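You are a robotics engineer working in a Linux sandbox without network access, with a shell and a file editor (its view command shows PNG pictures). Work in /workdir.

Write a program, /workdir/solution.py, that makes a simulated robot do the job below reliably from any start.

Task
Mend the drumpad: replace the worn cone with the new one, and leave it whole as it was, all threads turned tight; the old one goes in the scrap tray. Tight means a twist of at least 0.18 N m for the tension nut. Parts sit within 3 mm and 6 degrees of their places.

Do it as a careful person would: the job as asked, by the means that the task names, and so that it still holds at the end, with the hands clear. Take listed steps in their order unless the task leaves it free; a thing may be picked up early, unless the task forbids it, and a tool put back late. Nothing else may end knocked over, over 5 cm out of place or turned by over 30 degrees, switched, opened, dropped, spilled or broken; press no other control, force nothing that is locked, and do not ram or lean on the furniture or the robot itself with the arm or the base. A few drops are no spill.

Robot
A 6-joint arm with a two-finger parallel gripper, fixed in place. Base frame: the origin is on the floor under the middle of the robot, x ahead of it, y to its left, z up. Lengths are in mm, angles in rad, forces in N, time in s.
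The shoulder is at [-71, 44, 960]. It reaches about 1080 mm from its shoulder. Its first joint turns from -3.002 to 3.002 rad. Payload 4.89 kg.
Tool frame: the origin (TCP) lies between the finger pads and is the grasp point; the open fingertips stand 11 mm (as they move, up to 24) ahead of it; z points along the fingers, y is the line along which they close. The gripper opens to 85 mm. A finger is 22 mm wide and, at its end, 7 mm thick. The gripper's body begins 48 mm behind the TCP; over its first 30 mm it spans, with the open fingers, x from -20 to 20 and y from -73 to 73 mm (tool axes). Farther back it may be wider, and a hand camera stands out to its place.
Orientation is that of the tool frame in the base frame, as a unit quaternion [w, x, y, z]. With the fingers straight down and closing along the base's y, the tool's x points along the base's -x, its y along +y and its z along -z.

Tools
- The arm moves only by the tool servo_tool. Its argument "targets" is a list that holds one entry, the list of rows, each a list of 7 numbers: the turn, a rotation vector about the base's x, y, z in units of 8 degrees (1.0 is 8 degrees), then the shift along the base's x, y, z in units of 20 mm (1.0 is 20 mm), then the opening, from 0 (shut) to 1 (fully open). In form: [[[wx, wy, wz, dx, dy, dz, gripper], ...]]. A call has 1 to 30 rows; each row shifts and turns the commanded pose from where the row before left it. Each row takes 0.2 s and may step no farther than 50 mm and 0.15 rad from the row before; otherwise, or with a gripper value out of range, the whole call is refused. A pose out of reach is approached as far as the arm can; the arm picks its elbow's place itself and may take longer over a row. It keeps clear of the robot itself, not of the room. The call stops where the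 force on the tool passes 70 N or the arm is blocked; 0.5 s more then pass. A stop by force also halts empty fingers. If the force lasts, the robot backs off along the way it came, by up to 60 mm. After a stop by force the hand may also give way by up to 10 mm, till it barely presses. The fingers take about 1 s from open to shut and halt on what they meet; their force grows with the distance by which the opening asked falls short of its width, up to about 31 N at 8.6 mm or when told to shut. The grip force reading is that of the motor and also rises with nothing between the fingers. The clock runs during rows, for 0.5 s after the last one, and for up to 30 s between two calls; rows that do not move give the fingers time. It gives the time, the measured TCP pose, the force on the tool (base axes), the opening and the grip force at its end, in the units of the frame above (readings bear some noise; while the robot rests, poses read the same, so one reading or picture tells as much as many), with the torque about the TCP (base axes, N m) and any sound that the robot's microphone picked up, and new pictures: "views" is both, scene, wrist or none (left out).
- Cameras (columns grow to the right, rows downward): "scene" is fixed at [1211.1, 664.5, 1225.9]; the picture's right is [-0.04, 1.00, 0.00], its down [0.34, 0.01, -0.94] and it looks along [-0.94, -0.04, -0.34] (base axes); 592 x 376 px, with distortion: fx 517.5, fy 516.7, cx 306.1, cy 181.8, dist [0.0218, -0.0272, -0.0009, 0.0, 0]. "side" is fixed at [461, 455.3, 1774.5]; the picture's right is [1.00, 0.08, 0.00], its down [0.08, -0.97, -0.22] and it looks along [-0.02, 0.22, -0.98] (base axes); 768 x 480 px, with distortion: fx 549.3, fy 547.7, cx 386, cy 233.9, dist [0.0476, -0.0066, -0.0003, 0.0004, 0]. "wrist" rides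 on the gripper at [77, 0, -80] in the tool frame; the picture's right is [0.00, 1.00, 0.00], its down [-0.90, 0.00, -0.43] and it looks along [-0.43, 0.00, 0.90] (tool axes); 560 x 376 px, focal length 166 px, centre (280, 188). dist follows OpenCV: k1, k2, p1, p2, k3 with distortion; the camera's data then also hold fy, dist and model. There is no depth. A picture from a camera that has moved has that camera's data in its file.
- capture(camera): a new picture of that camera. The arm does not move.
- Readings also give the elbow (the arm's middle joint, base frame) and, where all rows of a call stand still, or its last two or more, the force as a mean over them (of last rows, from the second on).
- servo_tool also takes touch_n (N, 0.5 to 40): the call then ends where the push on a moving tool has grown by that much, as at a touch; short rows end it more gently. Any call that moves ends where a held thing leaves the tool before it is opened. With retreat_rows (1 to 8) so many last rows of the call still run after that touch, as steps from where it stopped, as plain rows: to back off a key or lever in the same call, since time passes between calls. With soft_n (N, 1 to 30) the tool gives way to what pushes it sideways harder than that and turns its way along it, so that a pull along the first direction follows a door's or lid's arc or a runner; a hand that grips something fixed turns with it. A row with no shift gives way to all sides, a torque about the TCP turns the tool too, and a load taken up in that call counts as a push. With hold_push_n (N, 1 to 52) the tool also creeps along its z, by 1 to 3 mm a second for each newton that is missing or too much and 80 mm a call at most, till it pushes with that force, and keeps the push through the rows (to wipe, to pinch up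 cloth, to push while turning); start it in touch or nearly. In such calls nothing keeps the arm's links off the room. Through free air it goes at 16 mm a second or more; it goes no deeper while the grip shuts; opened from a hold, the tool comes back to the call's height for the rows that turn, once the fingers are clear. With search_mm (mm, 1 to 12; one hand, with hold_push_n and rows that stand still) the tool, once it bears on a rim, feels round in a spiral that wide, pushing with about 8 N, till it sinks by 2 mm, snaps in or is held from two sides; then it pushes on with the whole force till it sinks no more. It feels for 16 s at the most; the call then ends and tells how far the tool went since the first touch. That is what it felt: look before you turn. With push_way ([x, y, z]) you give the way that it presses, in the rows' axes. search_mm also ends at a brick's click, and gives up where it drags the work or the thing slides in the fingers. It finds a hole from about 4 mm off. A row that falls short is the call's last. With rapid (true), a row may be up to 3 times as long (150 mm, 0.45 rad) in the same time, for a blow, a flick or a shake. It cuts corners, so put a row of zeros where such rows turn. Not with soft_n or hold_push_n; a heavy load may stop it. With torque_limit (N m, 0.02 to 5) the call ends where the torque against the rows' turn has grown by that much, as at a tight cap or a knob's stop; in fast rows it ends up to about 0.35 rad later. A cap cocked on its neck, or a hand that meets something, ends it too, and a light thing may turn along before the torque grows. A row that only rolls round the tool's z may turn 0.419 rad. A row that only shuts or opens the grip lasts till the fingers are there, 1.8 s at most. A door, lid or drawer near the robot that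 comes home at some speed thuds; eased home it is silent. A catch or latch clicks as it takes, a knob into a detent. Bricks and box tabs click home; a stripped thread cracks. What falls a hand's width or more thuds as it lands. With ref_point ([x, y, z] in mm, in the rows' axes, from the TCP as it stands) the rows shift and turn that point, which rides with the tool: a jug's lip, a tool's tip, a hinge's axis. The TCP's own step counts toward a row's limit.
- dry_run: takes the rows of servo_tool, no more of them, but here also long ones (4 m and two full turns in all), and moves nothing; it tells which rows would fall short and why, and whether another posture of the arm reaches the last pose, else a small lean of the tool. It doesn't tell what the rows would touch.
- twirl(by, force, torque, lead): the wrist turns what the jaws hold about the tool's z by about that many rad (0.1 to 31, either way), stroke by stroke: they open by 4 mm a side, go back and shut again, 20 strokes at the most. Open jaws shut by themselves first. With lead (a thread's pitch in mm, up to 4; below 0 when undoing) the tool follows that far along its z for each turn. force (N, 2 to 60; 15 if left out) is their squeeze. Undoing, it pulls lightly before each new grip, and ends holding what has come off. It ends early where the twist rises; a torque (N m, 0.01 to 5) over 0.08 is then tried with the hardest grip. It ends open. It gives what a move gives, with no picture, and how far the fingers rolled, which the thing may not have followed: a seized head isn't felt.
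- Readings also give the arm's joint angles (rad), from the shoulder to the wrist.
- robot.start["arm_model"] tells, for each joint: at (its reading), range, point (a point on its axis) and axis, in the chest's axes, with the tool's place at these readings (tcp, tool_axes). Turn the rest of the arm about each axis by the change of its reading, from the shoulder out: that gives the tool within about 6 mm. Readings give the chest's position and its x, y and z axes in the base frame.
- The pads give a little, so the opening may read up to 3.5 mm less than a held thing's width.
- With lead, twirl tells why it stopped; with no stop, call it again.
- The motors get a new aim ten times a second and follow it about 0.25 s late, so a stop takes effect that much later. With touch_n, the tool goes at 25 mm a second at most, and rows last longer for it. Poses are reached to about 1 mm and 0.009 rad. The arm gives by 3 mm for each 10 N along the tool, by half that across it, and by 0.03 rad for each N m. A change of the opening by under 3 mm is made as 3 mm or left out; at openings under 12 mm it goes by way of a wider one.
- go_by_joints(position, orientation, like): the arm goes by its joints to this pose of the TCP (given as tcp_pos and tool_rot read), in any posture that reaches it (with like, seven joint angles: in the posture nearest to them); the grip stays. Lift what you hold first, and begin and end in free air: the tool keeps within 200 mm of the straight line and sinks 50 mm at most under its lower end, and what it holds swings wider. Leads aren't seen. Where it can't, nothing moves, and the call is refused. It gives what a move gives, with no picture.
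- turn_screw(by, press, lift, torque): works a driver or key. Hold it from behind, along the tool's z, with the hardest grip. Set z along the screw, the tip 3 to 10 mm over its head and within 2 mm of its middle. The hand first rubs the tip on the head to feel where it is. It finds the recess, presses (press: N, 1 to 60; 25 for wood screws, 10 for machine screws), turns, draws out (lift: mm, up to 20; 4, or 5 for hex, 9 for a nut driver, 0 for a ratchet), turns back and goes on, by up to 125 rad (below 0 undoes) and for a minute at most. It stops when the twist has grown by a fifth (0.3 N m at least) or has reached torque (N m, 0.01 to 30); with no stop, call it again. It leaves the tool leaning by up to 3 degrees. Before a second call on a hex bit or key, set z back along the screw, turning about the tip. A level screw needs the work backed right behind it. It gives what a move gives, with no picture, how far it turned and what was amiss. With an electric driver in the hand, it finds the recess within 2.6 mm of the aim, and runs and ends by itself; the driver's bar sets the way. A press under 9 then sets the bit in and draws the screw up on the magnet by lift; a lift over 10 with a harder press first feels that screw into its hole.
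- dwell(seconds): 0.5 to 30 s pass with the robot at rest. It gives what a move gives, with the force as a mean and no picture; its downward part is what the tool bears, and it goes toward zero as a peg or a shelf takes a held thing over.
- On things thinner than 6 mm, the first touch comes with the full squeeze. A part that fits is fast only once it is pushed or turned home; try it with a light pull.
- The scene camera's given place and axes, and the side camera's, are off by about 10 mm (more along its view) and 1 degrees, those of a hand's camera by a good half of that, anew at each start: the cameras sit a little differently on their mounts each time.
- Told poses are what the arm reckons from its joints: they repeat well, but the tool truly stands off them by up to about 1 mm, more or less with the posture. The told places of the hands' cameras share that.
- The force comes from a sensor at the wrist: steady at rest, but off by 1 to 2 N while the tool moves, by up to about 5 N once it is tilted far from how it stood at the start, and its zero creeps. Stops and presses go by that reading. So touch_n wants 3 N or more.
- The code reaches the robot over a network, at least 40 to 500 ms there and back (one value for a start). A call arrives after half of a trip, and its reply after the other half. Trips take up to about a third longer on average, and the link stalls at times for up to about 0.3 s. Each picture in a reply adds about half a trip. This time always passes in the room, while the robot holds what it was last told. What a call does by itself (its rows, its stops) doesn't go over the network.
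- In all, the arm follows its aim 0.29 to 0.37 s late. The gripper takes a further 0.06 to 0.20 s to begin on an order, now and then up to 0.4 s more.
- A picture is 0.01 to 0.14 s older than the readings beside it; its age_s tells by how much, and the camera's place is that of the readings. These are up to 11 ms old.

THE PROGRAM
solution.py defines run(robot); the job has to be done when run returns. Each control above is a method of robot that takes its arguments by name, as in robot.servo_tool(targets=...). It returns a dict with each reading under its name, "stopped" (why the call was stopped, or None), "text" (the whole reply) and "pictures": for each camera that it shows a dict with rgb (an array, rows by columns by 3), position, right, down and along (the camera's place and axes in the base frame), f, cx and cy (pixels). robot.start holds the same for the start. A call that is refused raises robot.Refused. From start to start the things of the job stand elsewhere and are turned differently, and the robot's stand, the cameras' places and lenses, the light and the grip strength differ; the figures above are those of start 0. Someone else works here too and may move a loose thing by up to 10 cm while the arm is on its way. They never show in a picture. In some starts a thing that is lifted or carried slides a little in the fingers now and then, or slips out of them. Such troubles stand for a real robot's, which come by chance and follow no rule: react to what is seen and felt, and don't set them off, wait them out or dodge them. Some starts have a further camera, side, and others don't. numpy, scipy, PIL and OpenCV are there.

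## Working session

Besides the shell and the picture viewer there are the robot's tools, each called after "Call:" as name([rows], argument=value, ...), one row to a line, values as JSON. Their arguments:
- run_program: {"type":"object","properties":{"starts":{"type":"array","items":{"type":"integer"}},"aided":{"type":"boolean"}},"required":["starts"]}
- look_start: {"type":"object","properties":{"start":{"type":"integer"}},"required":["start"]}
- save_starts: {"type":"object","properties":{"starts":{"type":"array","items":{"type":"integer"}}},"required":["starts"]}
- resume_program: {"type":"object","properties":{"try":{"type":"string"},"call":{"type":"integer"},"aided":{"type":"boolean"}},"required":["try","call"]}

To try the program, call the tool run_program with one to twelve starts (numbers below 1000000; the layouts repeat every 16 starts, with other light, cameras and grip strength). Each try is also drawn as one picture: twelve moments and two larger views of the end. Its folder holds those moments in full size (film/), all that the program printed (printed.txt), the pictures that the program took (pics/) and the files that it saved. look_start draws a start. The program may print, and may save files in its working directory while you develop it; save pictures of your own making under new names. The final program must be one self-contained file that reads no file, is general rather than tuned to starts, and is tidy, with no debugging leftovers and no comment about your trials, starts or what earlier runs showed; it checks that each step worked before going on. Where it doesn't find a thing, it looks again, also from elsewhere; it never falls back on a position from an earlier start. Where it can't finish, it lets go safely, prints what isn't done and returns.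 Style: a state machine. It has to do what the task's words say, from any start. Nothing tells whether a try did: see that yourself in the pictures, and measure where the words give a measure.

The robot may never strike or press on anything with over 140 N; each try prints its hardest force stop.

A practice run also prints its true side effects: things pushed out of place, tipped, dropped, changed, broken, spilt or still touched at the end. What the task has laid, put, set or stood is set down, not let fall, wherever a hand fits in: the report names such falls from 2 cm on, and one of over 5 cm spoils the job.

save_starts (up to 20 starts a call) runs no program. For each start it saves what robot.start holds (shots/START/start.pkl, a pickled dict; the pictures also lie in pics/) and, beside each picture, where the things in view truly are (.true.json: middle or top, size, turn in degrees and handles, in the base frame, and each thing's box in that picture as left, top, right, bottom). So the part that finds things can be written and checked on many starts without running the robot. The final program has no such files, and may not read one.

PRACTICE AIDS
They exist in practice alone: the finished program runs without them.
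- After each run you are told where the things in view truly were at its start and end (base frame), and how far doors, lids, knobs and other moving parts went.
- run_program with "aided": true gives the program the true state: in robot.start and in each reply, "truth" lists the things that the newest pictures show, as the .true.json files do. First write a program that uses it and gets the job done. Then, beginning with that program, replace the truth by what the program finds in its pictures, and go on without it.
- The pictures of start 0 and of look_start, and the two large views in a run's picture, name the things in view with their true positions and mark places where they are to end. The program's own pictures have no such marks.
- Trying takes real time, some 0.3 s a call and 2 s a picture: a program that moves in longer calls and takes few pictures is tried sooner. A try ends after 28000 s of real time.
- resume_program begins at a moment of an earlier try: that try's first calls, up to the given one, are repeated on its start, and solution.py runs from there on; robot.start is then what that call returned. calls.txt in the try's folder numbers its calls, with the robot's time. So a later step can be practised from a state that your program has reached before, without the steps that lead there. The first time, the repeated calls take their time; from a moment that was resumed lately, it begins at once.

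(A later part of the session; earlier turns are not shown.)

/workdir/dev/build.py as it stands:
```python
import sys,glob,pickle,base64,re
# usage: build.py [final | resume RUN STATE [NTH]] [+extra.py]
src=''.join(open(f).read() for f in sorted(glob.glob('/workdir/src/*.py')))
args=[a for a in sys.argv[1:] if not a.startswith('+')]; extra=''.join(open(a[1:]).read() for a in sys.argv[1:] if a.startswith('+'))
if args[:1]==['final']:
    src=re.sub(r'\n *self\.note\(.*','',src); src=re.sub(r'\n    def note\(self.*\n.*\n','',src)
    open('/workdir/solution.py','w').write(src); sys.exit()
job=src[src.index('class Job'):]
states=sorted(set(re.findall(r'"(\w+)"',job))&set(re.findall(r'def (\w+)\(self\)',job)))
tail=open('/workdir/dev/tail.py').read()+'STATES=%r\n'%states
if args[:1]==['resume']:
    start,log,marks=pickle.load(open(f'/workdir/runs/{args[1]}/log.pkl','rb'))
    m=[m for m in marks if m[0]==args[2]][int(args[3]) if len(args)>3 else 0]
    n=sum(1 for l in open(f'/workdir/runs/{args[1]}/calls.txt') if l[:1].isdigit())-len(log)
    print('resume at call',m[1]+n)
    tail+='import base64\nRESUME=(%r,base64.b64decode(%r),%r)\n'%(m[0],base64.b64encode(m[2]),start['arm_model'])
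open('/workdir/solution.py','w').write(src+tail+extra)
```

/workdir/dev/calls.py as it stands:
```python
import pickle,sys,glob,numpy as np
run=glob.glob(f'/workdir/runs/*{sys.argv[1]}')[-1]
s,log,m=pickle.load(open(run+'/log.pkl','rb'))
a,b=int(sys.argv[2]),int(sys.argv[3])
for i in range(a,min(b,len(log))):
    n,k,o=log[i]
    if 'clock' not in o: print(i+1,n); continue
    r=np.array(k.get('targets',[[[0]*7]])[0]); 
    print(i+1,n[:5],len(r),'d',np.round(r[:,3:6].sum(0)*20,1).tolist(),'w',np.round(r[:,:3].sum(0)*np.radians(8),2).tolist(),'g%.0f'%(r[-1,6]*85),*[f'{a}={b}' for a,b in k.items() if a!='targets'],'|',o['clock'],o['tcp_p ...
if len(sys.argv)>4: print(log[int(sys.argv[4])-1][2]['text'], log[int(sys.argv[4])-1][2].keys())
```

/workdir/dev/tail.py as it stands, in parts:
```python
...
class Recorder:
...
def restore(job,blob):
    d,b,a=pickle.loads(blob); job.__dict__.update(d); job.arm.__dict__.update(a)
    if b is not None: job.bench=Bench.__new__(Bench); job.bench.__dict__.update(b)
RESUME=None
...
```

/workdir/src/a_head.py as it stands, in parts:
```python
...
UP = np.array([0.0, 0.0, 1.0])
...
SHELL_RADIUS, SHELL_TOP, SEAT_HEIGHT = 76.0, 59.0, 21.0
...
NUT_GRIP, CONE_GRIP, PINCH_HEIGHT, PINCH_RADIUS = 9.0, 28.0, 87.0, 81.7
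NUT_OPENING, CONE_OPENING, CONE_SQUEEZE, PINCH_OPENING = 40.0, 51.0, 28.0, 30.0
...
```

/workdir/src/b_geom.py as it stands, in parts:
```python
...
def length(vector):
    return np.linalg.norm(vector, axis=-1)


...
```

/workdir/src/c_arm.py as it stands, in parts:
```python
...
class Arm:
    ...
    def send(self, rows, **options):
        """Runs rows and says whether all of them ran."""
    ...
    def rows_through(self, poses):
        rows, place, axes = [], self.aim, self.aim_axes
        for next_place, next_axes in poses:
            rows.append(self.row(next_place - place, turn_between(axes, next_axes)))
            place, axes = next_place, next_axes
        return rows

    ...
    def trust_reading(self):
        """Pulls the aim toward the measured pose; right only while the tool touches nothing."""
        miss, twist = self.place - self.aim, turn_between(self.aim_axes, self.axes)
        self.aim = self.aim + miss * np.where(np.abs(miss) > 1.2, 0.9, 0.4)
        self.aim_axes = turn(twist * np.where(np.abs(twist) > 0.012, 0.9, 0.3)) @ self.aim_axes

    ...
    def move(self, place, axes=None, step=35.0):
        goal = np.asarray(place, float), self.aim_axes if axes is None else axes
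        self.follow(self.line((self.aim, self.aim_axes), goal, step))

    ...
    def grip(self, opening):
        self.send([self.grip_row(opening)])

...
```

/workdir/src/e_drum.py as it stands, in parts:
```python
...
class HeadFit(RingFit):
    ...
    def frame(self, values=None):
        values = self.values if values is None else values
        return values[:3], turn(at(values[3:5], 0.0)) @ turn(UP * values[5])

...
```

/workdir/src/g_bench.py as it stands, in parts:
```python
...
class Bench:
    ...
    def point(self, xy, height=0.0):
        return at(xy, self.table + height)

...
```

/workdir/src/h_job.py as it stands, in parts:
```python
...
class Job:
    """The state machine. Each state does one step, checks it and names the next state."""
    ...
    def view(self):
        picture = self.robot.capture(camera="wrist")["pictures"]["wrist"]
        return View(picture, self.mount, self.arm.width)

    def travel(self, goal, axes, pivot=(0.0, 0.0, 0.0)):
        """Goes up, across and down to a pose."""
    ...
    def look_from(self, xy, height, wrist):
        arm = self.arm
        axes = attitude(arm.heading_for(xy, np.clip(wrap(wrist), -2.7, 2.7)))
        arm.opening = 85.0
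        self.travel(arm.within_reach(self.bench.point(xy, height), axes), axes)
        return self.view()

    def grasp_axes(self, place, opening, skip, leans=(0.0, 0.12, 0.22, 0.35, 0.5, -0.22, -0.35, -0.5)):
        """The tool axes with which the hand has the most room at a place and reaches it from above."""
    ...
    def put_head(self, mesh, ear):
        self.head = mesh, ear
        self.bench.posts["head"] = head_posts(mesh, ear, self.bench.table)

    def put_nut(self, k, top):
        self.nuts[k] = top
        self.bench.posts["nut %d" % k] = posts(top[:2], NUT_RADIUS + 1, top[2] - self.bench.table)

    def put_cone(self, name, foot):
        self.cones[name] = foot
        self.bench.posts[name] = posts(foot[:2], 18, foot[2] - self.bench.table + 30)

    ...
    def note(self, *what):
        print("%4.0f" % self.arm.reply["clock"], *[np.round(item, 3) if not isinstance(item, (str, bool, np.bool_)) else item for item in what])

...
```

View /workdir/v/b.png

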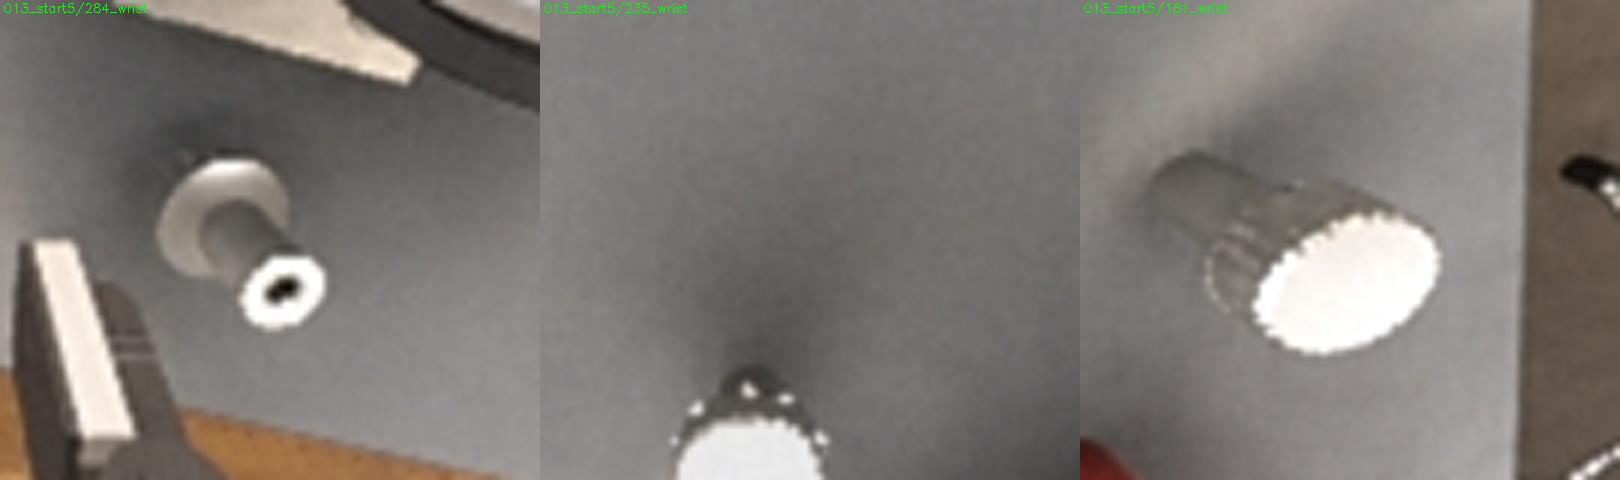

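View /workdir/v/a.png

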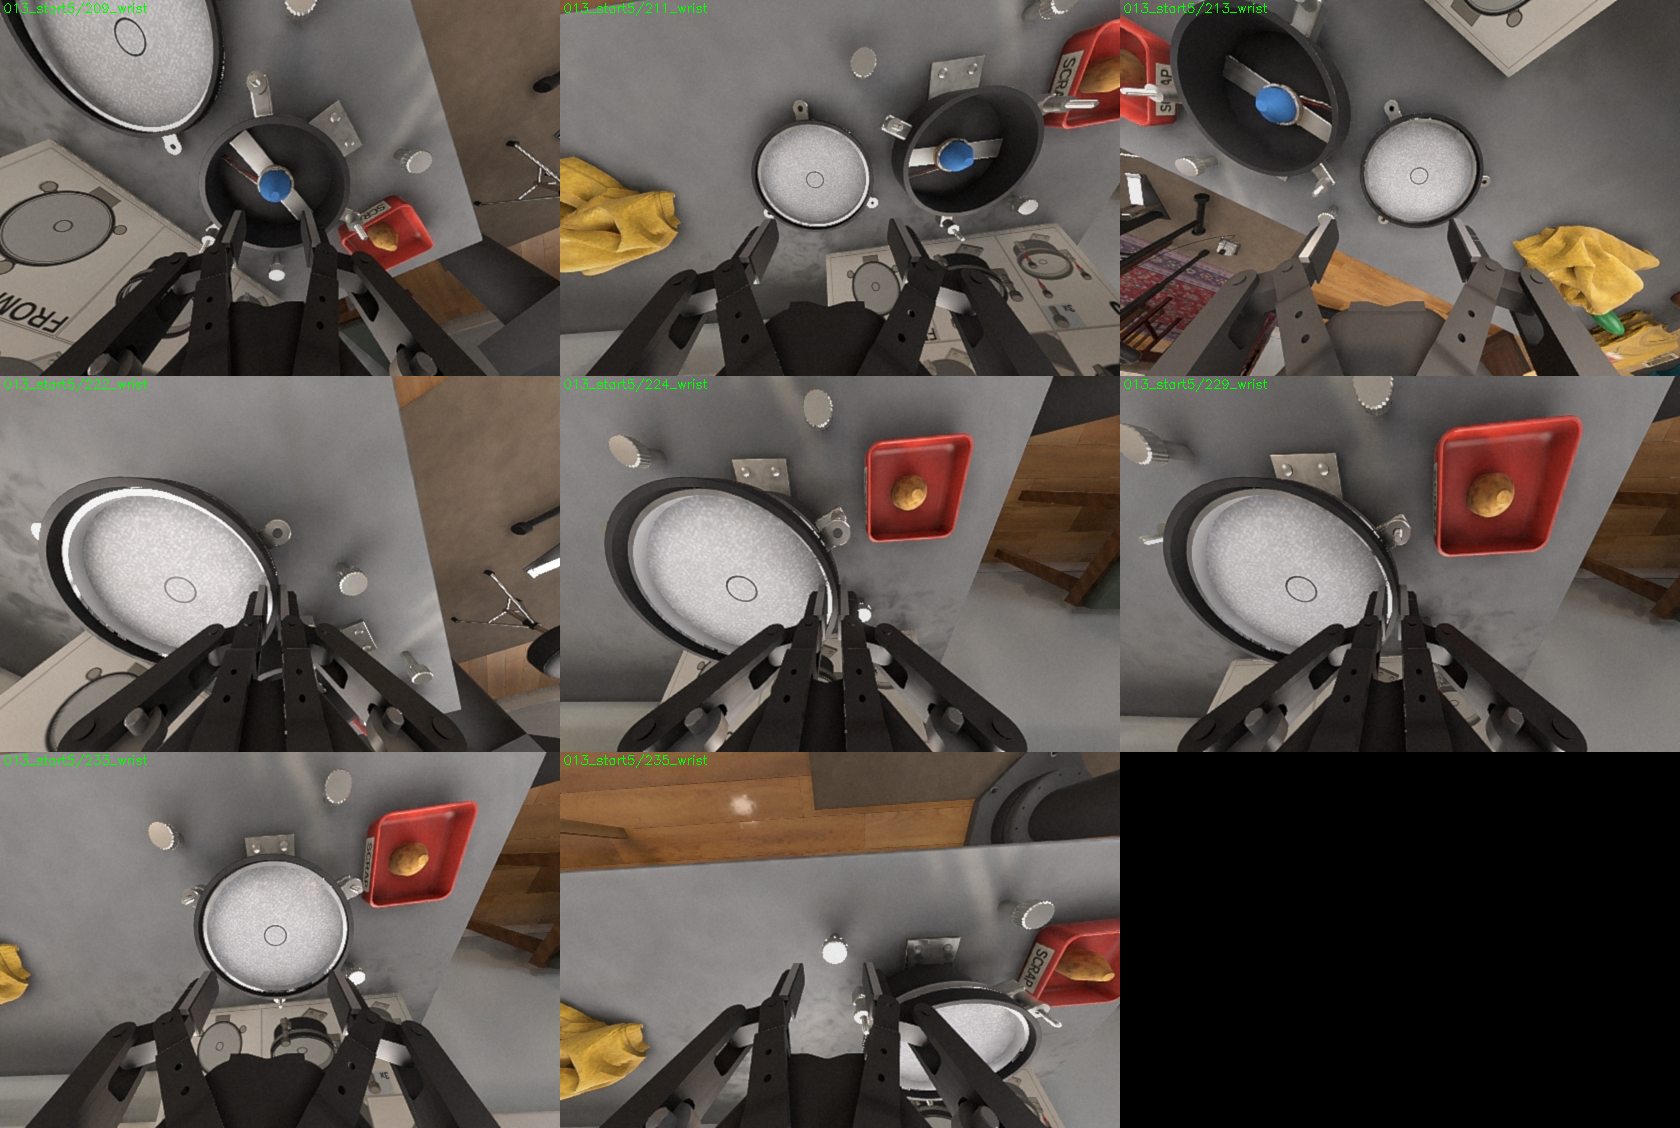

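```bash
cd /workdir; python dev/calls.py 013_start5 236 245; cat > /tmp/x.py <<'E'

def run(robot):
    rec=Recorder(robot); rec.start=dict(rec.start,arm_model=RESUME[2]); job=Job(rec); restore(job,RESUME[1]); arm=job.arm
    def show(r):
        print(r.get('clock'),r.get('tcp_pos'),[(t.get('centre'),t.get('tilt'),t.get('yaw')) for t in r['truth'] if t['name']=='tension nut'])
    show(robot.capture(camera='side')) if 'side' in robot.start['pictures'] else None
    show(robot.capture(camera='scene'))
    def follow(poses):
        for row in arm.rows_through(poses):
            arm.send([row],views='both'); show(arm.reply)
    arm.follow=follow
    k=1; place=job.nuts[k]+UP*NUT_GRIP
    axes=job.grasp_axes(place,NUT_OPENING+8,('nut 1',),(0.0,)); arm.opening=NUT_OPENING+8
    job.travel(place+UP*42,axes)
    arm.follow([(arm.aim,arm.aim_axes)]*3)
E
python dev/build.py resume 013_start5 take_nut 1 +/tmp/x.py
```

```text
237 servo 1 d [0.0, 0.0, 0.0] w [0.0, 0.0, -0.05] g0 | 528.2 [389.8, 742.8, 844.7] F [-0.7, -0.4, 0.7] T 0.26 w 26.1 31.8 q6 0.73  
238 servo 1 d [0.0, 0.0, 0.0] w [0.0, 0.0, -0.04] g0 | 529.1 [389.8, 742.8, 844.6] F [-0.6, -0.2, -0.1] T 0.32 w 26.1 31.1 q6 0.77  
239 servo 1 d [0.0, 0.0, 0.0] w [0.0, 0.0, 0.0] g40 | 530.5 [389.8, 742.8, 844.7] F [-0.6, -0.1, -0.2] T 0.02 w 39.7 0.0 q6 0.78  
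240 servo 2 d [0.0, 0.0, 22.0] w [-0.0, 0.0, 0.0] g40 | 531.6 [389.0, 743.1, 866.1] F [-1.0, -0.1, -0.6] T 0.0 w 39.7 0.0 q6 0.78  
241 servo 11 d [-46.4, -175.9, -40.1] w [0.0, -0.0, -0.71] g48 | 534.6 [343.8, 567.4, 826.3] F [-1.1, -0.3, 0.2] T 0.02 w 47.6 0.1 q6 1.40  
242 capture
243 servo 1 d [-1.5, -1.9, -18.0] w [0.0, 0.0, -0.0] g48 | 535.8 [342.0, 565.1, 807.8] F [-1.3, 0.2, -0.1] T 0.02 w 47.6 0.1 q6 1.40  
244 servo 6 d [0.0, 0.0, -23.8] w [0.0, 0.0, 0.0] g48 touch_n=7.0 | 537.7 [341.8, 565.5, 784.0] F [-0.8, 0.1, 0.0] T 0.01 w 47.6 0.1 q6 1.40  
245 servo 1 d [0.0, 0.0, 0.0] w [0.0, 0.0, 0.0] g0 | 539.5 [341.8, 565.5, 784.2] F [-0.8, 0.1, -0.1] T 0.02 w 0.0 25.9 q6 1.40  
resume at call 240
```

Call:
resume_program(try="013_start5", call=240, aided=true)

```text
start 5: the program ran to its end; ended at 548 s after 15 calls; force stops 0; side effects: none; picture: runs/014_start5/film.png
truly, at the start (base frame, mm): new cone middle [105.0, 609.0, 758.0], turned 37.0 degrees; mesh head middle [294.0, 717.0, 800.0], turned 45.0 degrees; drum hoop middle [286.0, 725.0, 806.0], turned 45.0 degrees; tension nut middle [223.0, 788.0, 817.0], turned 45.0 degrees; tension nut middle [268.0, 620.0, 817.0], turned 45.0 degrees; tension nut middle [391.0, 743.0, 817.0], turned 45.0 degrees; scrap tray top [224.0, 548.0, 744.0], turned 139.0 degrees; scrap tray middle [224.0, 548.0, 755.0], turned 139.0 degrees; leaflet middle [96.0, 892.0, 873.0], turned 49.0 degrees
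truly, at the end (base frame, mm): new cone middle [295.0, 717.0, 779.0], turned 23.0 degrees; mesh head middle [294.0, 717.0, 801.0], turned 45.0 degrees; drum hoop middle [287.0, 725.0, 806.0], turned 45.0 degrees; tension nut middle [144.0, 697.0, 757.0], turned 160.0 degrees; tension nut middle [402.0, 626.0, 757.0], turned 161.0 degrees; tension nut middle [391.0, 743.0, 817.0], turned -140.0 degrees; worn cone middle [227.0, 548.0, 762.0], turned 31.0 degrees; scrap tray top [224.0, 548.0, 744.0], turned 139.0 degrees; scrap tray middle [224.0, 548.0, 755.0], turned 139.0 degrees; leaflet middle [96.0, 892.0, 873.0], turned 49.0 degrees
None None [([144.0, 697.0, 757.0], 0, 160.0), ([343.0, 568.0, 757.0], 0, 104.0), ([391.0, 743.0, 817.0], 0, -140.0)]
533.4 [389.1, 743.1, 890.4] [([144.0, 697.0, 757.0], 0, 160.0), ([343.0, 568.0, 757.0], 0, 104.0), ([391.0, 743.0, 817.0], 0, -140.0)]
534.5 [389.1, 743.1, 890.4] [([144.0, 697.0, 757.0], 0, 160.0), ([343.0, 568.0, 757.0], 0, 104.0), ([391.0, 743.0, 817.0], 0, -140.0)]
535.8 [381.6, 713.7, 889.7] [([144.0, 697.0, 757.0], 0, 160.0), ([343.0, 568.0, 757.0], 0, 104.0), ([391.0, 743.0, 817.0], 0, -140.0)]
536.8 [374.0, 684.9, 890.6] [([144.0, 697.0, 757.0], 0, 160.0), ([343.0, 568.0, 757.0], 0, 104.0), ([391.0, 743.0, 817.0], 0, -140.0)]
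537.9 [366.1, 655.0, 890.0] [([144.0, 697.0, 757.0], 0, 160.0), ([343.0, 568.0, 757.0], 0, 104.0), ([391.0, 743.0, 817.0], 0, -140.0)]
539.0 [359.3, 625.9, 889.7] [([144.0, 697.0, 757.0], 0, 160.0), ([343.0, 568.0, 757.0], 0, 104.0), ([391.0, 743.0, 817.0], 0, -140.0)]
540.1 [351.2, 596.5, 890.4] [([144.0, 697.0, 757.0], 0, 160.0), ([343.0, 568.0, 757.0], 0, 104.0), ([391.0, 743.0, 817.0], 0, -140.0)]
541.2 [343.0, 566.9, 890.0] [([144.0, 697.0, 757.0], 0, 160.0), ([343.0, 568.0, 757.0], 0, 104.0), ([391.0, 743.0, 817.0], 0, -140.0)]
542.2 [343.0, 567.2, 889.9] [([144.0, 697.0, 757.0], 0, 160.0), ([343.0, 568.0, 757.0], 0, 104.0), ([391.0, 743.0, 817.0], 0, -140.0)]
543.3 [343.2, 567.3, 857.9] [([144.0, 697.0, 757.0], 0, 160.0), ([343.0, 568.0, 757.0], 0, 104.0), ([391.0, 743.0, 817.0], 0, -140.0)]
544.5 [343.5, 567.8, 826.0] [([144.0, 697.0, 757.0], 0, 160.0), ([402.0, 626.0, 758.0], 179, 160.0), ([391.0, 743.0, 817.0], 0, -140.0)]
545.6 [343.4, 567.6, 825.9] [([144.0, 697.0, 757.0], 0, 160.0), ([402.0, 626.0, 757.0], 180, 161.0), ([391.0, 743.0, 817.0], 0, -140.0)]
546.7 [343.4, 567.6, 825.9] [([144.0, 697.0, 757.0], 0, 160.0), ([402.0, 626.0, 757.0], 180, 161.0), ([391.0, 743.0, 817.0], 0, -140.0)]
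547.8 [343.4, 567.6, 825.9] [([144.0, 697.0, 757.0], 0, 160.0), ([402.0, 626.0, 757.0], 180, 161.0), ([391.0, 743.0, 817.0], 0, -140.0)]
```

```bash
cd /workdir; cat > dev/x_evidence.py <<'E'

def _work(self, state="find_drum"):
    arm=self.arm; fails=0
    def survey():
        T={}
        for xy,w in ((self.bench.centre,-1.57),(self.bench.centre,1.57),(self.bench.centre+self.bench.frame@(-150,-40),0.),(self.bench.centre+self.bench.frame@(100,-80),0.)):
            self.look_from(xy,260,w)
            for t in self.robot.log[-1][2]['truth']:
                if 'centre' in t: T[(t['name'],round(t['centre'][0]/8),round(t['centre'][1]/8))]=t
        for t in T.values():
            if t['name']!='leaflet': self.note('   truth',t['name'],np.round((np.array(t['centre'][:2])-self.bench.centre)@self.bench.frame),t['centre'],t.get('tilt'),t.get('yaw'))
        return list(T.values())
    while state:
        try: state=getattr(self,state)()
        except Trouble as trouble:
            print("Trouble in %s: %s"%(state,trouble)); fails+=1
            if self.bench is None or fails>4: return
            self.view()
            if self.held: return
            arm.grip(max(arm.width,45)); arm.trust_reading(); arm.move(arm.aim+UP*40)
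            T=survey(); get=lambda n:[t for t in T if t['name']==n]
            if state in('take_cone','scrap_cone','seat_cone'):
                t=get(self.cone)
                if not t or t[0]['tilt']>10: return
                self.put_cone(self.cone,np.array(t[0]['centre'])-UP*18); state='take_cone'
            elif state in('take_nut','start_nut'):
                t=[t for t in get('tension nut') if all(length(np.array(t['centre'][:2])-n[:2])>8 for k,n in enumerate(self.nuts) if k!=self.k)]
                if not t: return
                if t[0]['tilt']>10:
                    self.put_nut(self.k,np.array(t[0]['centre'])+UP*18); self.k-=1
                    if self.k<0: return
                else: self.put_nut(self.k,np.array(t[0]['centre'])+UP*18)
                state='take_nut'
            elif state=='park_nut':
                self.put_nut(self.k,self.bench.point(self.bench.centre+self.bench.frame@(-280,-190),35)); self.k+=1; state='undo_nut' if self.k<3 else 'take_head'
            elif state in('take_head','park_head','fit_head'):
                t=get('mesh head')
                if not t or t[0]['tilt']>5 or t[0]['centre'][2]>760: return
                self.put_head(np.array(t[0]['centre']),self.head[1]); 
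                if 'worn cone' in self.cones: state='take_head'
                else:
                    self.put_cone("worn cone", self.bench.point(self.bench.centre, SEAT_HEIGHT)); self.cone="worn cone"; state='take_cone'
            else: return
Job.work=_work
E
python dev/build.py +dev/x_evidence.py
```

```text
(no output)
```

Call:
run_program(starts=[49,50,51,52,54,55,56,57,59,60,61,62], aided=true)

```text
start 49: the program ran to its end; ended at 1145 s after 415 calls; force stops 0; side effects: none; picture: runs/015_start49/film.png
truly, at the start (base frame, mm): new cone middle [805.0, 384.0, 758.0], turned 97.0 degrees; mesh head middle [865.0, 299.0, 800.0], turned 0.0 degrees; drum hoop middle [865.0, 310.0, 806.0], turned 0.0 degrees; tension nut middle [865.0, 399.0, 817.0], turned 0.0 degrees; tension nut middle [778.0, 249.0, 817.0], turned 0.0 degrees; tension nut middle [952.0, 249.0, 817.0], turned 0.0 degrees; scrap tray top [707.0, 295.0, 744.0], turned -95.0 degrees; scrap tray middle [707.0, 295.0, 755.0], turned -95.0 degrees
truly, at the end (base frame, mm): new cone middle [864.0, 299.0, 779.0], turned 89.0 degrees; mesh head middle [865.0, 299.0, 800.0], turned 0.0 degrees; drum hoop middle [866.0, 310.0, 806.0], turned 0.0 degrees; tension nut middle [865.0, 399.0, 817.0], turned -39.0 degrees; tension nut middle [778.0, 249.0, 817.0], turned 163.0 degrees; tension nut middle [952.0, 249.0, 817.0], turned 87.0 degrees; worn cone middle [707.0, 293.0, 762.0], turned 24.0 degrees; scrap tray top [707.0, 295.0, 744.0], turned -95.0 degrees; scrap tray middle [707.0, 295.0, 755.0], turned -95.0 degrees; leaflet middle [905.0, 562.0, 873.0], turned 2.0 degrees

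start 50: the program ran to its end; ended at 342 s after 140 calls; force stops 0; side effects: pad head is still touched; pad hoop is still touched; picture: runs/015_start50/film.png
truly, at the start (base frame, mm): new cone middle [531.0, 594.0, 758.0], turned -108.0 degrees; mesh head middle [400.0, 682.0, 800.0], turned 45.0 degrees; drum hoop middle [392.0, 690.0, 806.0], turned 45.0 degrees; tension nut middle [330.0, 752.0, 817.0], turned 45.0 degrees; tension nut middle [374.0, 585.0, 817.0], turned 45.0 degrees; tension nut middle [497.0, 708.0, 817.0], turned 45.0 degrees; scrap tray top [298.0, 585.0, 744.0], turned -55.0 degrees; scrap tray middle [298.0, 585.0, 755.0], turned -55.0 degrees; leaflet middle [195.0, 833.0, 873.0], turned 45.0 degrees
truly, at the end (base frame, mm): new cone middle [531.0, 594.0, 758.0], turned -108.0 degrees; mesh head middle [551.0, 822.0, 750.0], turned 92.0 degrees; drum hoop middle [540.0, 823.0, 755.0], turned 92.0 degrees; tension nut middle [410.0, 824.0, 757.0], turned 64.0 degrees; tension nut middle [410.0, 534.0, 757.0], turned 80.0 degrees; tension nut middle [560.0, 673.0, 757.0], turned 164.0 degrees; worn cone middle [400.0, 682.0, 779.0], turned 45.0 degrees; scrap tray top [298.0, 585.0, 744.0], turned -55.0 degrees; scrap tray middle [298.0, 585.0, 755.0], turned -55.0 degrees; leaflet middle [195.0, 833.0, 873.0], turned 45.0 degrees; yellow t-shirt middle [756.0, 1119.0, 766.0], its own corners (two of the hem, then the upper outer ends) [[749.0, 1137.0, 741.0], [732.0, 1071.0, 741.0], [722.0, 1031.0, 745.0], [761.0, 1217.0, 741.0]], the middle of its top edge [676.0, 1037.0, 741.0], 24% lying open
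Trouble in park_head: nothing bears the head

start 51: the program ran to its end; ended at 904 s after 374 calls; force stops 0; side effects: none; picture: runs/015_start51/film.png
truly, at the start (base frame, mm): new cone middle [182.0, 789.0, 758.0], turned 122.0 degrees; mesh head middle [365.0, 788.0, 800.0], turned 45.0 degrees; drum hoop middle [357.0, 796.0, 806.0], turned 45.0 degrees; tension nut middle [294.0, 858.0, 817.0], turned 45.0 degrees; tension nut middle [339.0, 691.0, 817.0], turned 45.0 degrees; tension nut middle [461.0, 814.0, 817.0], turned 45.0 degrees; scrap tray top [276.0, 625.0, 744.0], turned 171.0 degrees
truly, at the end (base frame, mm): new cone middle [366.0, 788.0, 779.0], turned 111.0 degrees; mesh head middle [364.0, 787.0, 800.0], turned 45.0 degrees; drum hoop middle [357.0, 796.0, 806.0], turned 45.0 degrees; tension nut middle [294.0, 858.0, 817.0], turned -7.0 degrees; tension nut middle [339.0, 691.0, 817.0], turned -11.0 degrees; tension nut middle [461.0, 814.0, 817.0], turned -102.0 degrees; worn cone middle [277.0, 622.0, 762.0], turned 33.0 degrees; scrap tray top [276.0, 625.0, 744.0], turned 171.0 degrees; scrap tray middle [276.0, 625.0, 755.0], turned 171.0 degrees; leaflet middle [138.0, 952.0, 873.0], turned 48.0 degrees
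Trouble in take_nut: the grip on the nut reads 0.0 mm

start 52: the program ran to its end; ended at 119 s after 47 calls; force stops 0; side effects: pad nut1 is still touched; picture: runs/015_start52/film.png
truly, at the start (base frame, mm): new cone middle [94.0, 673.0, 758.0], turned 68.0 degrees; mesh head middle [330.0, 752.0, 800.0], turned 45.0 degrees; drum hoop middle [322.0, 760.0, 806.0], turned 45.0 degrees; tension nut middle [259.0, 823.0, 817.0], turned 45.0 degrees; tension nut middle [304.0, 656.0, 817.0], turned 45.0 degrees; tension nut middle [426.0, 778.0, 817.0], turned 45.0 degrees; scrap tray top [231.0, 645.0, 744.0], turned 12.0 degrees; scrap tray middle [231.0, 645.0, 755.0], turned 12.0 degrees
truly, at the end (base frame, mm): new cone middle [94.0, 673.0, 758.0], turned 68.0 degrees; mesh head middle [330.0, 752.0, 800.0], turned 45.0 degrees; drum hoop middle [322.0, 760.0, 806.0], turned 45.0 degrees; tension nut middle [180.0, 752.0, 758.0], turned 165.0 degrees; tension nut middle [304.0, 656.0, 817.0], turned 45.0 degrees; tension nut middle [426.0, 778.0, 817.0], turned 45.0 degrees; scrap tray top [231.0, 645.0, 744.0], turned 12.0 degrees; scrap tray middle [231.0, 645.0, 755.0], turned 12.0 degrees; leaflet middle [118.0, 922.0, 873.0], turned 44.0 degrees
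Trouble in park_nut: something is in the nut's way

start 54: the program ran to its end; ended at 338 s after 120 calls; force stops 0; side effects: pad head is still touched; pad hoop is still touched; picture: runs/015_start54/film.png
truly, at the start (base frame, mm): new cone middle [113.0, 553.0, 758.0], turned 103.0 degrees; mesh head middle [294.0, 717.0, 800.0], turned 45.0 degrees; drum hoop middle [286.0, 725.0, 806.0], turned 45.0 degrees; tension nut middle [223.0, 788.0, 817.0], turned 45.0 degrees; tension nut middle [268.0, 620.0, 817.0], turned 45.0 degrees; tension nut middle [391.0, 743.0, 817.0], turned 45.0 degrees; scrap tray top [263.0, 534.0, 744.0], turned -53.0 degrees; scrap tray middle [263.0, 534.0, 755.0], turned -53.0 degrees
truly, at the end (base frame, mm): new cone middle [113.0, 553.0, 758.0], turned 103.0 degrees; mesh head middle [294.0, 716.0, 826.0], turned 45.0 degrees; drum hoop middle [287.0, 725.0, 831.0], turned 45.0 degrees; tension nut middle [144.0, 697.0, 757.0], turned 156.0 degrees; tension nut middle [194.0, 617.0, 757.0], turned 172.0 degrees; tension nut middle [445.0, 707.0, 757.0], turned 145.0 degrees; worn cone middle [294.0, 717.0, 779.0], turned 45.0 degrees; scrap tray top [263.0, 534.0, 744.0], turned -53.0 degrees; scrap tray middle [263.0, 534.0, 755.0], turned -53.0 degrees; leaflet middle [112.0, 882.0, 873.0], turned 42.0 degrees
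Trouble in take_head: the head is not in the hand

start 55: the program ran to its end; ended at 817 s after 338 calls; force stops 0; side effects: none; picture: runs/015_start55/film.png
truly, at the start (base frame, mm): new cone middle [242.0, 654.0, 758.0], turned 168.0 degrees; mesh head middle [365.0, 788.0, 800.0], turned 45.0 degrees; drum hoop middle [357.0, 796.0, 806.0], turned 45.0 degrees; tension nut middle [294.0, 858.0, 817.0], turned 45.0 degrees; tension nut middle [339.0, 691.0, 817.0], turned 45.0 degrees; tension nut middle [461.0, 814.0, 817.0], turned 45.0 degrees; scrap tray top [372.0, 638.0, 744.0], turned -51.0 degrees; scrap tray middle [372.0, 638.0, 755.0], turned -51.0 degrees
truly, at the end (base frame, mm): new cone middle [366.0, 788.0, 779.0], turned 164.0 degrees; mesh head middle [364.0, 787.0, 800.0], turned 45.0 degrees; drum hoop middle [357.0, 796.0, 806.0], turned 45.0 degrees; tension nut middle [294.0, 858.0, 817.0], turned 5.0 degrees; tension nut middle [339.0, 691.0, 817.0], turned 22.0 degrees; tension nut middle [461.0, 814.0, 817.0], turned -111.0 degrees; worn cone middle [374.0, 636.0, 762.0], turned 32.0 degrees; scrap tray top [372.0, 638.0, 744.0], turned -51.0 degrees; leaflet middle [183.0, 932.0, 873.0], turned 46.0 degrees; scrap tray middle [372.0, 638.0, 755.0], turned -51.0 degrees

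start 56: the program ran to its end; ended at 400 s after 172 calls; force stops 0; side effects: none; picture: runs/015_start56/film.png
truly, at the start (base frame, mm): new cone middle [296.0, 629.0, 758.0], turned 159.0 degrees; mesh head middle [436.0, 646.0, 800.0], turned 45.0 degrees; drum hoop middle [428.0, 654.0, 806.0], turned 45.0 degrees; tension nut middle [365.0, 717.0, 817.0], turned 45.0 degrees; tension nut middle [410.0, 550.0, 817.0], turned 45.0 degrees; tension nut middle [532.0, 672.0, 817.0], turned 45.0 degrees; scrap tray top [404.0, 473.0, 744.0], turned -104.0 degrees; leaflet middle [221.0, 794.0, 873.0], turned 44.0 degrees
truly, at the end (base frame, mm): new cone middle [296.0, 630.0, 758.0], turned 159.0 degrees; mesh head middle [576.0, 785.0, 748.0], turned 90.0 degrees; drum hoop middle [565.0, 787.0, 754.0], turned 90.0 degrees; tension nut middle [314.0, 558.0, 757.0], turned 166.0 degrees; tension nut middle [295.0, 487.0, 757.0], turned 171.0 degrees; tension nut middle [585.0, 628.0, 757.0], turned 154.0 degrees; worn cone middle [403.0, 472.0, 762.0], turned 36.0 degrees; scrap tray top [404.0, 473.0, 744.0], turned -104.0 degrees; leaflet middle [221.0, 794.0, 873.0], turned 44.0 degrees; scrap tray middle [404.0, 473.0, 755.0], turned -104.0 degrees
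Trouble in take_cone: the grip on the worn cone reads 25.6 mm
Trouble in take_cone: a move ended early: stopped in row 4: the held thing left the tool; the commanded pose is now the measured one

start 57: the program ran to its end; ended at 768 s after 338 calls; force stops 0; side effects: none; picture: runs/015_start57/film.png
truly, at the start (base frame, mm): new cone middle [245.0, 582.0, 758.0], turned -89.0 degrees; mesh head middle [436.0, 717.0, 800.0], turned 45.0 degrees; drum hoop middle [428.0, 725.0, 806.0], turned 45.0 degrees; tension nut middle [365.0, 788.0, 817.0], turned 45.0 degrees; tension nut middle [410.0, 620.0, 817.0], turned 45.0 degrees; tension nut middle [532.0, 743.0, 817.0], turned 45.0 degrees; scrap tray top [374.0, 481.0, 744.0], turned 40.0 degrees; leaflet middle [199.0, 861.0, 873.0], turned 40.0 degrees; scrap tray middle [374.0, 481.0, 755.0], turned 40.0 degrees
truly, at the end (base frame, mm): new cone middle [436.0, 717.0, 779.0], turned -101.0 degrees; mesh head middle [435.0, 716.0, 800.0], turned 45.0 degrees; drum hoop middle [428.0, 725.0, 806.0], turned 45.0 degrees; tension nut middle [365.0, 788.0, 817.0], turned -7.0 degrees; tension nut middle [410.0, 620.0, 817.0], turned -2.0 degrees; tension nut middle [532.0, 743.0, 817.0], turned 162.0 degrees; worn cone middle [377.0, 480.0, 762.0], turned 69.0 degrees; scrap tray top [374.0, 481.0, 744.0], turned 40.0 degrees; leaflet middle [199.0, 861.0, 873.0], turned 40.0 degrees; scrap tray middle [374.0, 481.0, 755.0], turned 40.0 degrees

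start 59: the program ran to its end; ended at 689 s after 308 calls; force stops 0; side effects: none; picture: runs/015_start59/film.png
truly, at the start (base frame, mm): new cone middle [183.0, 721.0, 758.0], turned -37.0 degrees; mesh head middle [294.0, 717.0, 800.0], turned 45.0 degrees; drum hoop middle [286.0, 725.0, 806.0], turned 45.0 degrees; tension nut middle [223.0, 788.0, 817.0], turned 45.0 degrees; tension nut middle [268.0, 620.0, 817.0], turned 45.0 degrees; tension nut middle [391.0, 743.0, 817.0], turned 45.0 degrees; scrap tray top [182.0, 571.0, 744.0], turned -146.0 degrees; scrap tray middle [182.0, 571.0, 755.0], turned -146.0 degrees
truly, at the end (base frame, mm): new cone middle [295.0, 717.0, 779.0], turned -48.0 degrees; mesh head middle [293.0, 716.0, 800.0], turned 45.0 degrees; drum hoop middle [286.0, 724.0, 806.0], turned 45.0 degrees; tension nut middle [41.0, 644.0, 751.0], turned 139.0 degrees; tension nut middle [268.0, 620.0, 817.0], turned -12.0 degrees; tension nut middle [391.0, 743.0, 817.0], turned -136.0 degrees; worn cone middle [184.0, 572.0, 762.0], turned 60.0 degrees; scrap tray top [182.0, 571.0, 744.0], turned -146.0 degrees; scrap tray middle [182.0, 571.0, 755.0], turned -146.0 degrees; leaflet middle [58.0, 836.0, 873.0], turned 46.0 degrees
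Trouble in take_nut: the grip on the nut reads 0.0 mm

start 60: the program ran to its end; ended at 519 s after 206 calls; force stops 0; side effects: pad nut3 is still touched; picture: runs/015_start60/film.png
truly, at the start (base frame, mm): new cone middle [175.0, 701.0, 758.0], turned 121.0 degrees; mesh head middle [365.0, 788.0, 800.0], turned 45.0 degrees; drum hoop middle [357.0, 796.0, 806.0], turned 45.0 degrees; tension nut middle [294.0, 858.0, 817.0], turned 45.0 degrees; tension nut middle [339.0, 691.0, 817.0], turned 45.0 degrees; tension nut middle [461.0, 814.0, 817.0], turned 45.0 degrees; scrap tray top [296.0, 611.0, 744.0], turned -36.0 degrees
truly, at the end (base frame, mm): new cone middle [366.0, 788.0, 779.0], turned 113.0 degrees; mesh head middle [364.0, 787.0, 801.0], turned 45.0 degrees; drum hoop middle [357.0, 796.0, 806.0], turned 45.0 degrees; tension nut middle [225.0, 808.0, 757.0], turned 137.0 degrees; tension nut middle [245.0, 718.0, 757.0], turned 175.0 degrees; tension nut middle [450.0, 805.0, 834.0], turned -97.0 degrees; worn cone middle [299.0, 610.0, 762.0], turned 8.0 degrees; scrap tray top [296.0, 611.0, 744.0], turned -36.0 degrees; scrap tray middle [296.0, 611.0, 755.0], turned -36.0 degrees; leaflet middle [180.0, 986.0, 873.0], turned 42.0 degrees
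Trouble in start_nut: a nut does not find its stud

start 61: the program ran to its end; ended at 724 s after 327 calls; force stops 0; side effects: none; picture: runs/015_start61/film.png
truly, at the start (base frame, mm): new cone middle [428.0, 538.0, 758.0], turned 43.0 degrees; mesh head middle [400.0, 682.0, 800.0], turned 45.0 degrees; drum hoop middle [392.0, 690.0, 806.0], turned 45.0 degrees; tension nut middle [329.0, 752.0, 817.0], turned 45.0 degrees; tension nut middle [374.0, 585.0, 817.0], turned 45.0 degrees; tension nut middle [497.0, 708.0, 817.0], turned 45.0 degrees; scrap tray top [267.0, 567.0, 744.0], turned 63.0 degrees; leaflet middle [185.0, 784.0, 873.0], turned 45.0 degrees; scrap tray middle [267.0, 567.0, 755.0], turned 63.0 degrees
truly, at the end (base frame, mm): new cone middle [401.0, 681.0, 779.0], turned 55.0 degrees; mesh head middle [400.0, 681.0, 800.0], turned 45.0 degrees; drum hoop middle [393.0, 689.0, 806.0], turned 45.0 degrees; tension nut middle [329.0, 752.0, 817.0], turned -8.0 degrees; tension nut middle [374.0, 585.0, 817.0], turned 8.0 degrees; tension nut middle [497.0, 708.0, 817.0], turned -125.0 degrees; worn cone middle [270.0, 568.0, 762.0], turned 60.0 degrees; scrap tray top [267.0, 567.0, 744.0], turned 63.0 degrees; leaflet middle [185.0, 784.0, 873.0], turned 45.0 degrees; scrap tray middle [267.0, 567.0, 755.0], turned 63.0 degrees

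start 62: the program ran to its end; ended at 333 s after 117 calls; force stops 0; side effects: none; picture: runs/015_start62/film.png
truly, at the start (base frame, mm): new cone middle [320.0, -908.0, 758.0], turned 7.0 degrees; mesh head middle [349.0, -765.0, 800.0], turned -90.0 degrees; drum hoop middle [361.0, -765.0, 806.0], turned -90.0 degrees; tension nut middle [449.0, -765.0, 817.0], turned -90.0 degrees; tension nut middle [299.0, -678.0, 817.0], turned -90.0 degrees; tension nut middle [299.0, -851.0, 817.0], turned -90.0 degrees; scrap tray top [323.0, -595.0, 744.0], turned -104.0 degrees; scrap tray middle [323.0, -595.0, 755.0], turned -104.0 degrees
truly, at the end (base frame, mm): new cone middle [320.0, -908.0, 758.0], turned 7.0 degrees; mesh head middle [349.0, -765.0, 800.0], turned -90.0 degrees; drum hoop middle [361.0, -765.0, 806.0], turned -90.0 degrees; tension nut middle [429.0, -645.0, 757.0], turned 34.0 degrees; tension nut middle [219.0, -675.0, 757.0], turned -31.0 degrees; tension nut middle [200.0, -739.0, 757.0], turned 172.0 degrees; scrap tray top [323.0, -595.0, 744.0], turned -104.0 degrees; scrap tray middle [323.0, -595.0, 755.0], turned -104.0 degrees; leaflet middle [590.0, -710.0, 873.0], turned -86.0 degrees
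Trouble in park_nut: a move ended early: stopped in row 8: the held thing left the tool; the commanded pose is now the measured one
```

```bash
cd /workdir; for s in 50 52 54 56 60 62; do echo "== $s"; grep -v '> \(undo_nut\|park_nut\|find_drum\|measure\)' runs/015_start$s/notes.txt | cut -c1-190 | tail -14; done
```

```text
== 50
 128 #56 parked [-0.453  1.48  -0.003] 0.479
 222 #93 parked [ 0.087  2.267 -0.003] 0.917
 313 #127 parked [-1.385  1.494 -0.005] 0.771
 313 #127 > take_head
 332 #136 held head [-0.89   1.928 -6.731  0.053  0.021 -0.005] [0.051 0.021] [0.75  0.014 0.212 0.    0.    0.    0.458 0.479 0.159 0.086]
 332 #136 > park_head
 342 #139 !! park_head Trouble('nothing bears the head')
== 52
 118 #46 !! park_nut Trouble("something is in the nut's way")
== 54
 134 #50 parked [ 0.248 -0.438 -0.001] 1.0
 227 #79 parked [-0.174  0.375 -0.003] 0.912
 321 #113 parked [ 0.164 -0.004 -0.005] 0.875
 321 #113 > take_head
 337 #119 held head [-2.601 -0.129 -0.978 -0.01   0.129  0.017] [-0.017  0.128] [0.014 0.089 0.068 0.16  0.    0.    0.187 0.478 0.229 0.022]
 337 #119 !! take_head Trouble('the head is not in the hand')
== 56
 358 #143    truth drum hoop [190.   7.] [565. 787. 754.] 0 90.0
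 358 #143    truth tension nut [-149.   23.] [314. 558. 757.] 0 166.0
 358 #143    truth tension nut [-213.  -14.] [295. 487. 757.] 0 171.0
 358 #143    truth tension nut [  92. -119.] [585. 628. 757.] 0 154.0
 358 #143    truth worn cone [-0.  0.] [435. 647. 779.] 0 45.0
 358 #143    truth scrap tray [-145. -101.] [404. 473. 755.] 0 -104.0
 358 #143 > take_cone
 363 #147 worn cone True [1.356 2.808 0.   ]
 375 #155 > scrap_cone
 384 #160 cone down -0.699
 387 #163 cone put False [0. 0. 0.]
 387 #163 > take_cone
 390 #165 new cone True [ 1.561 -0.997  0.   ]
 400 #171 !! take_cone Trouble('a move ended early: stopped in row 4: the held thing left the tool; the commanded pose is now the measured one')
== 60
 425 #167 > take_head
 434 #171 parked head [ 0.617 -0.251  0.291] [0.002 0.   ] -0.002 [1.    0.62  0.573 0.159 0.427 0.375 0.365 0.458 0.198 0.227]
 453 #177 held head [ 0.157 -0.01  -0.57  -0.027  0.007 -0.002] [-0.032  0.011] [0.917 0.139 0.222 0.063 0.    0.    0.434 0.29  0.022 0.   ]
 453 #177 > fit_head
 458 #179 held head [ 0.008  0.748 -0.394  0.023  0.004  0.003] [0.023 0.002] [1.    0.084 0.438 0.153 0.    0.    0.562 0.539 0.053 0.021]
 466 #181 head on 0.099 [-0.701  0.382] [ 0.006  0.    -0.   ]
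 466 #182 held head [ 0.191 -0.323 -0.021 -0.003 -0.002  0.008] [ 0.003 -0.001] [1.    0.083 0.424 0.118 0.    0.    0.146 0.542 0.035 0.051]
 472 #186 head seated [-0.738 -0.364  0.434 -0.032 -0.043 -0.   ] [1.    0.07  0.659 0.083]
 472 #186 > take_nut
 475 #188 nut seen [-0.539  1.293  0.   ] 0.214
 484 #194 > start_nut
 501 #204 nut on stud 10.102 [ 0.642 -0.706]
 519 #205 searched [-0.458  0.294 10.302]
 519 #205 !! start_nut Trouble('a nut does not find its stud')
== 62
 138 #53 parked [-1.523  0.13  -0.002] 0.641
 237 #84 parked [-0.161  0.042 -0.006] 0.708
 333 #116 !! park_nut Trouble('a move ended early: stopped in row 8: the held thing left the tool; the commanded pose is now the measured one')
```

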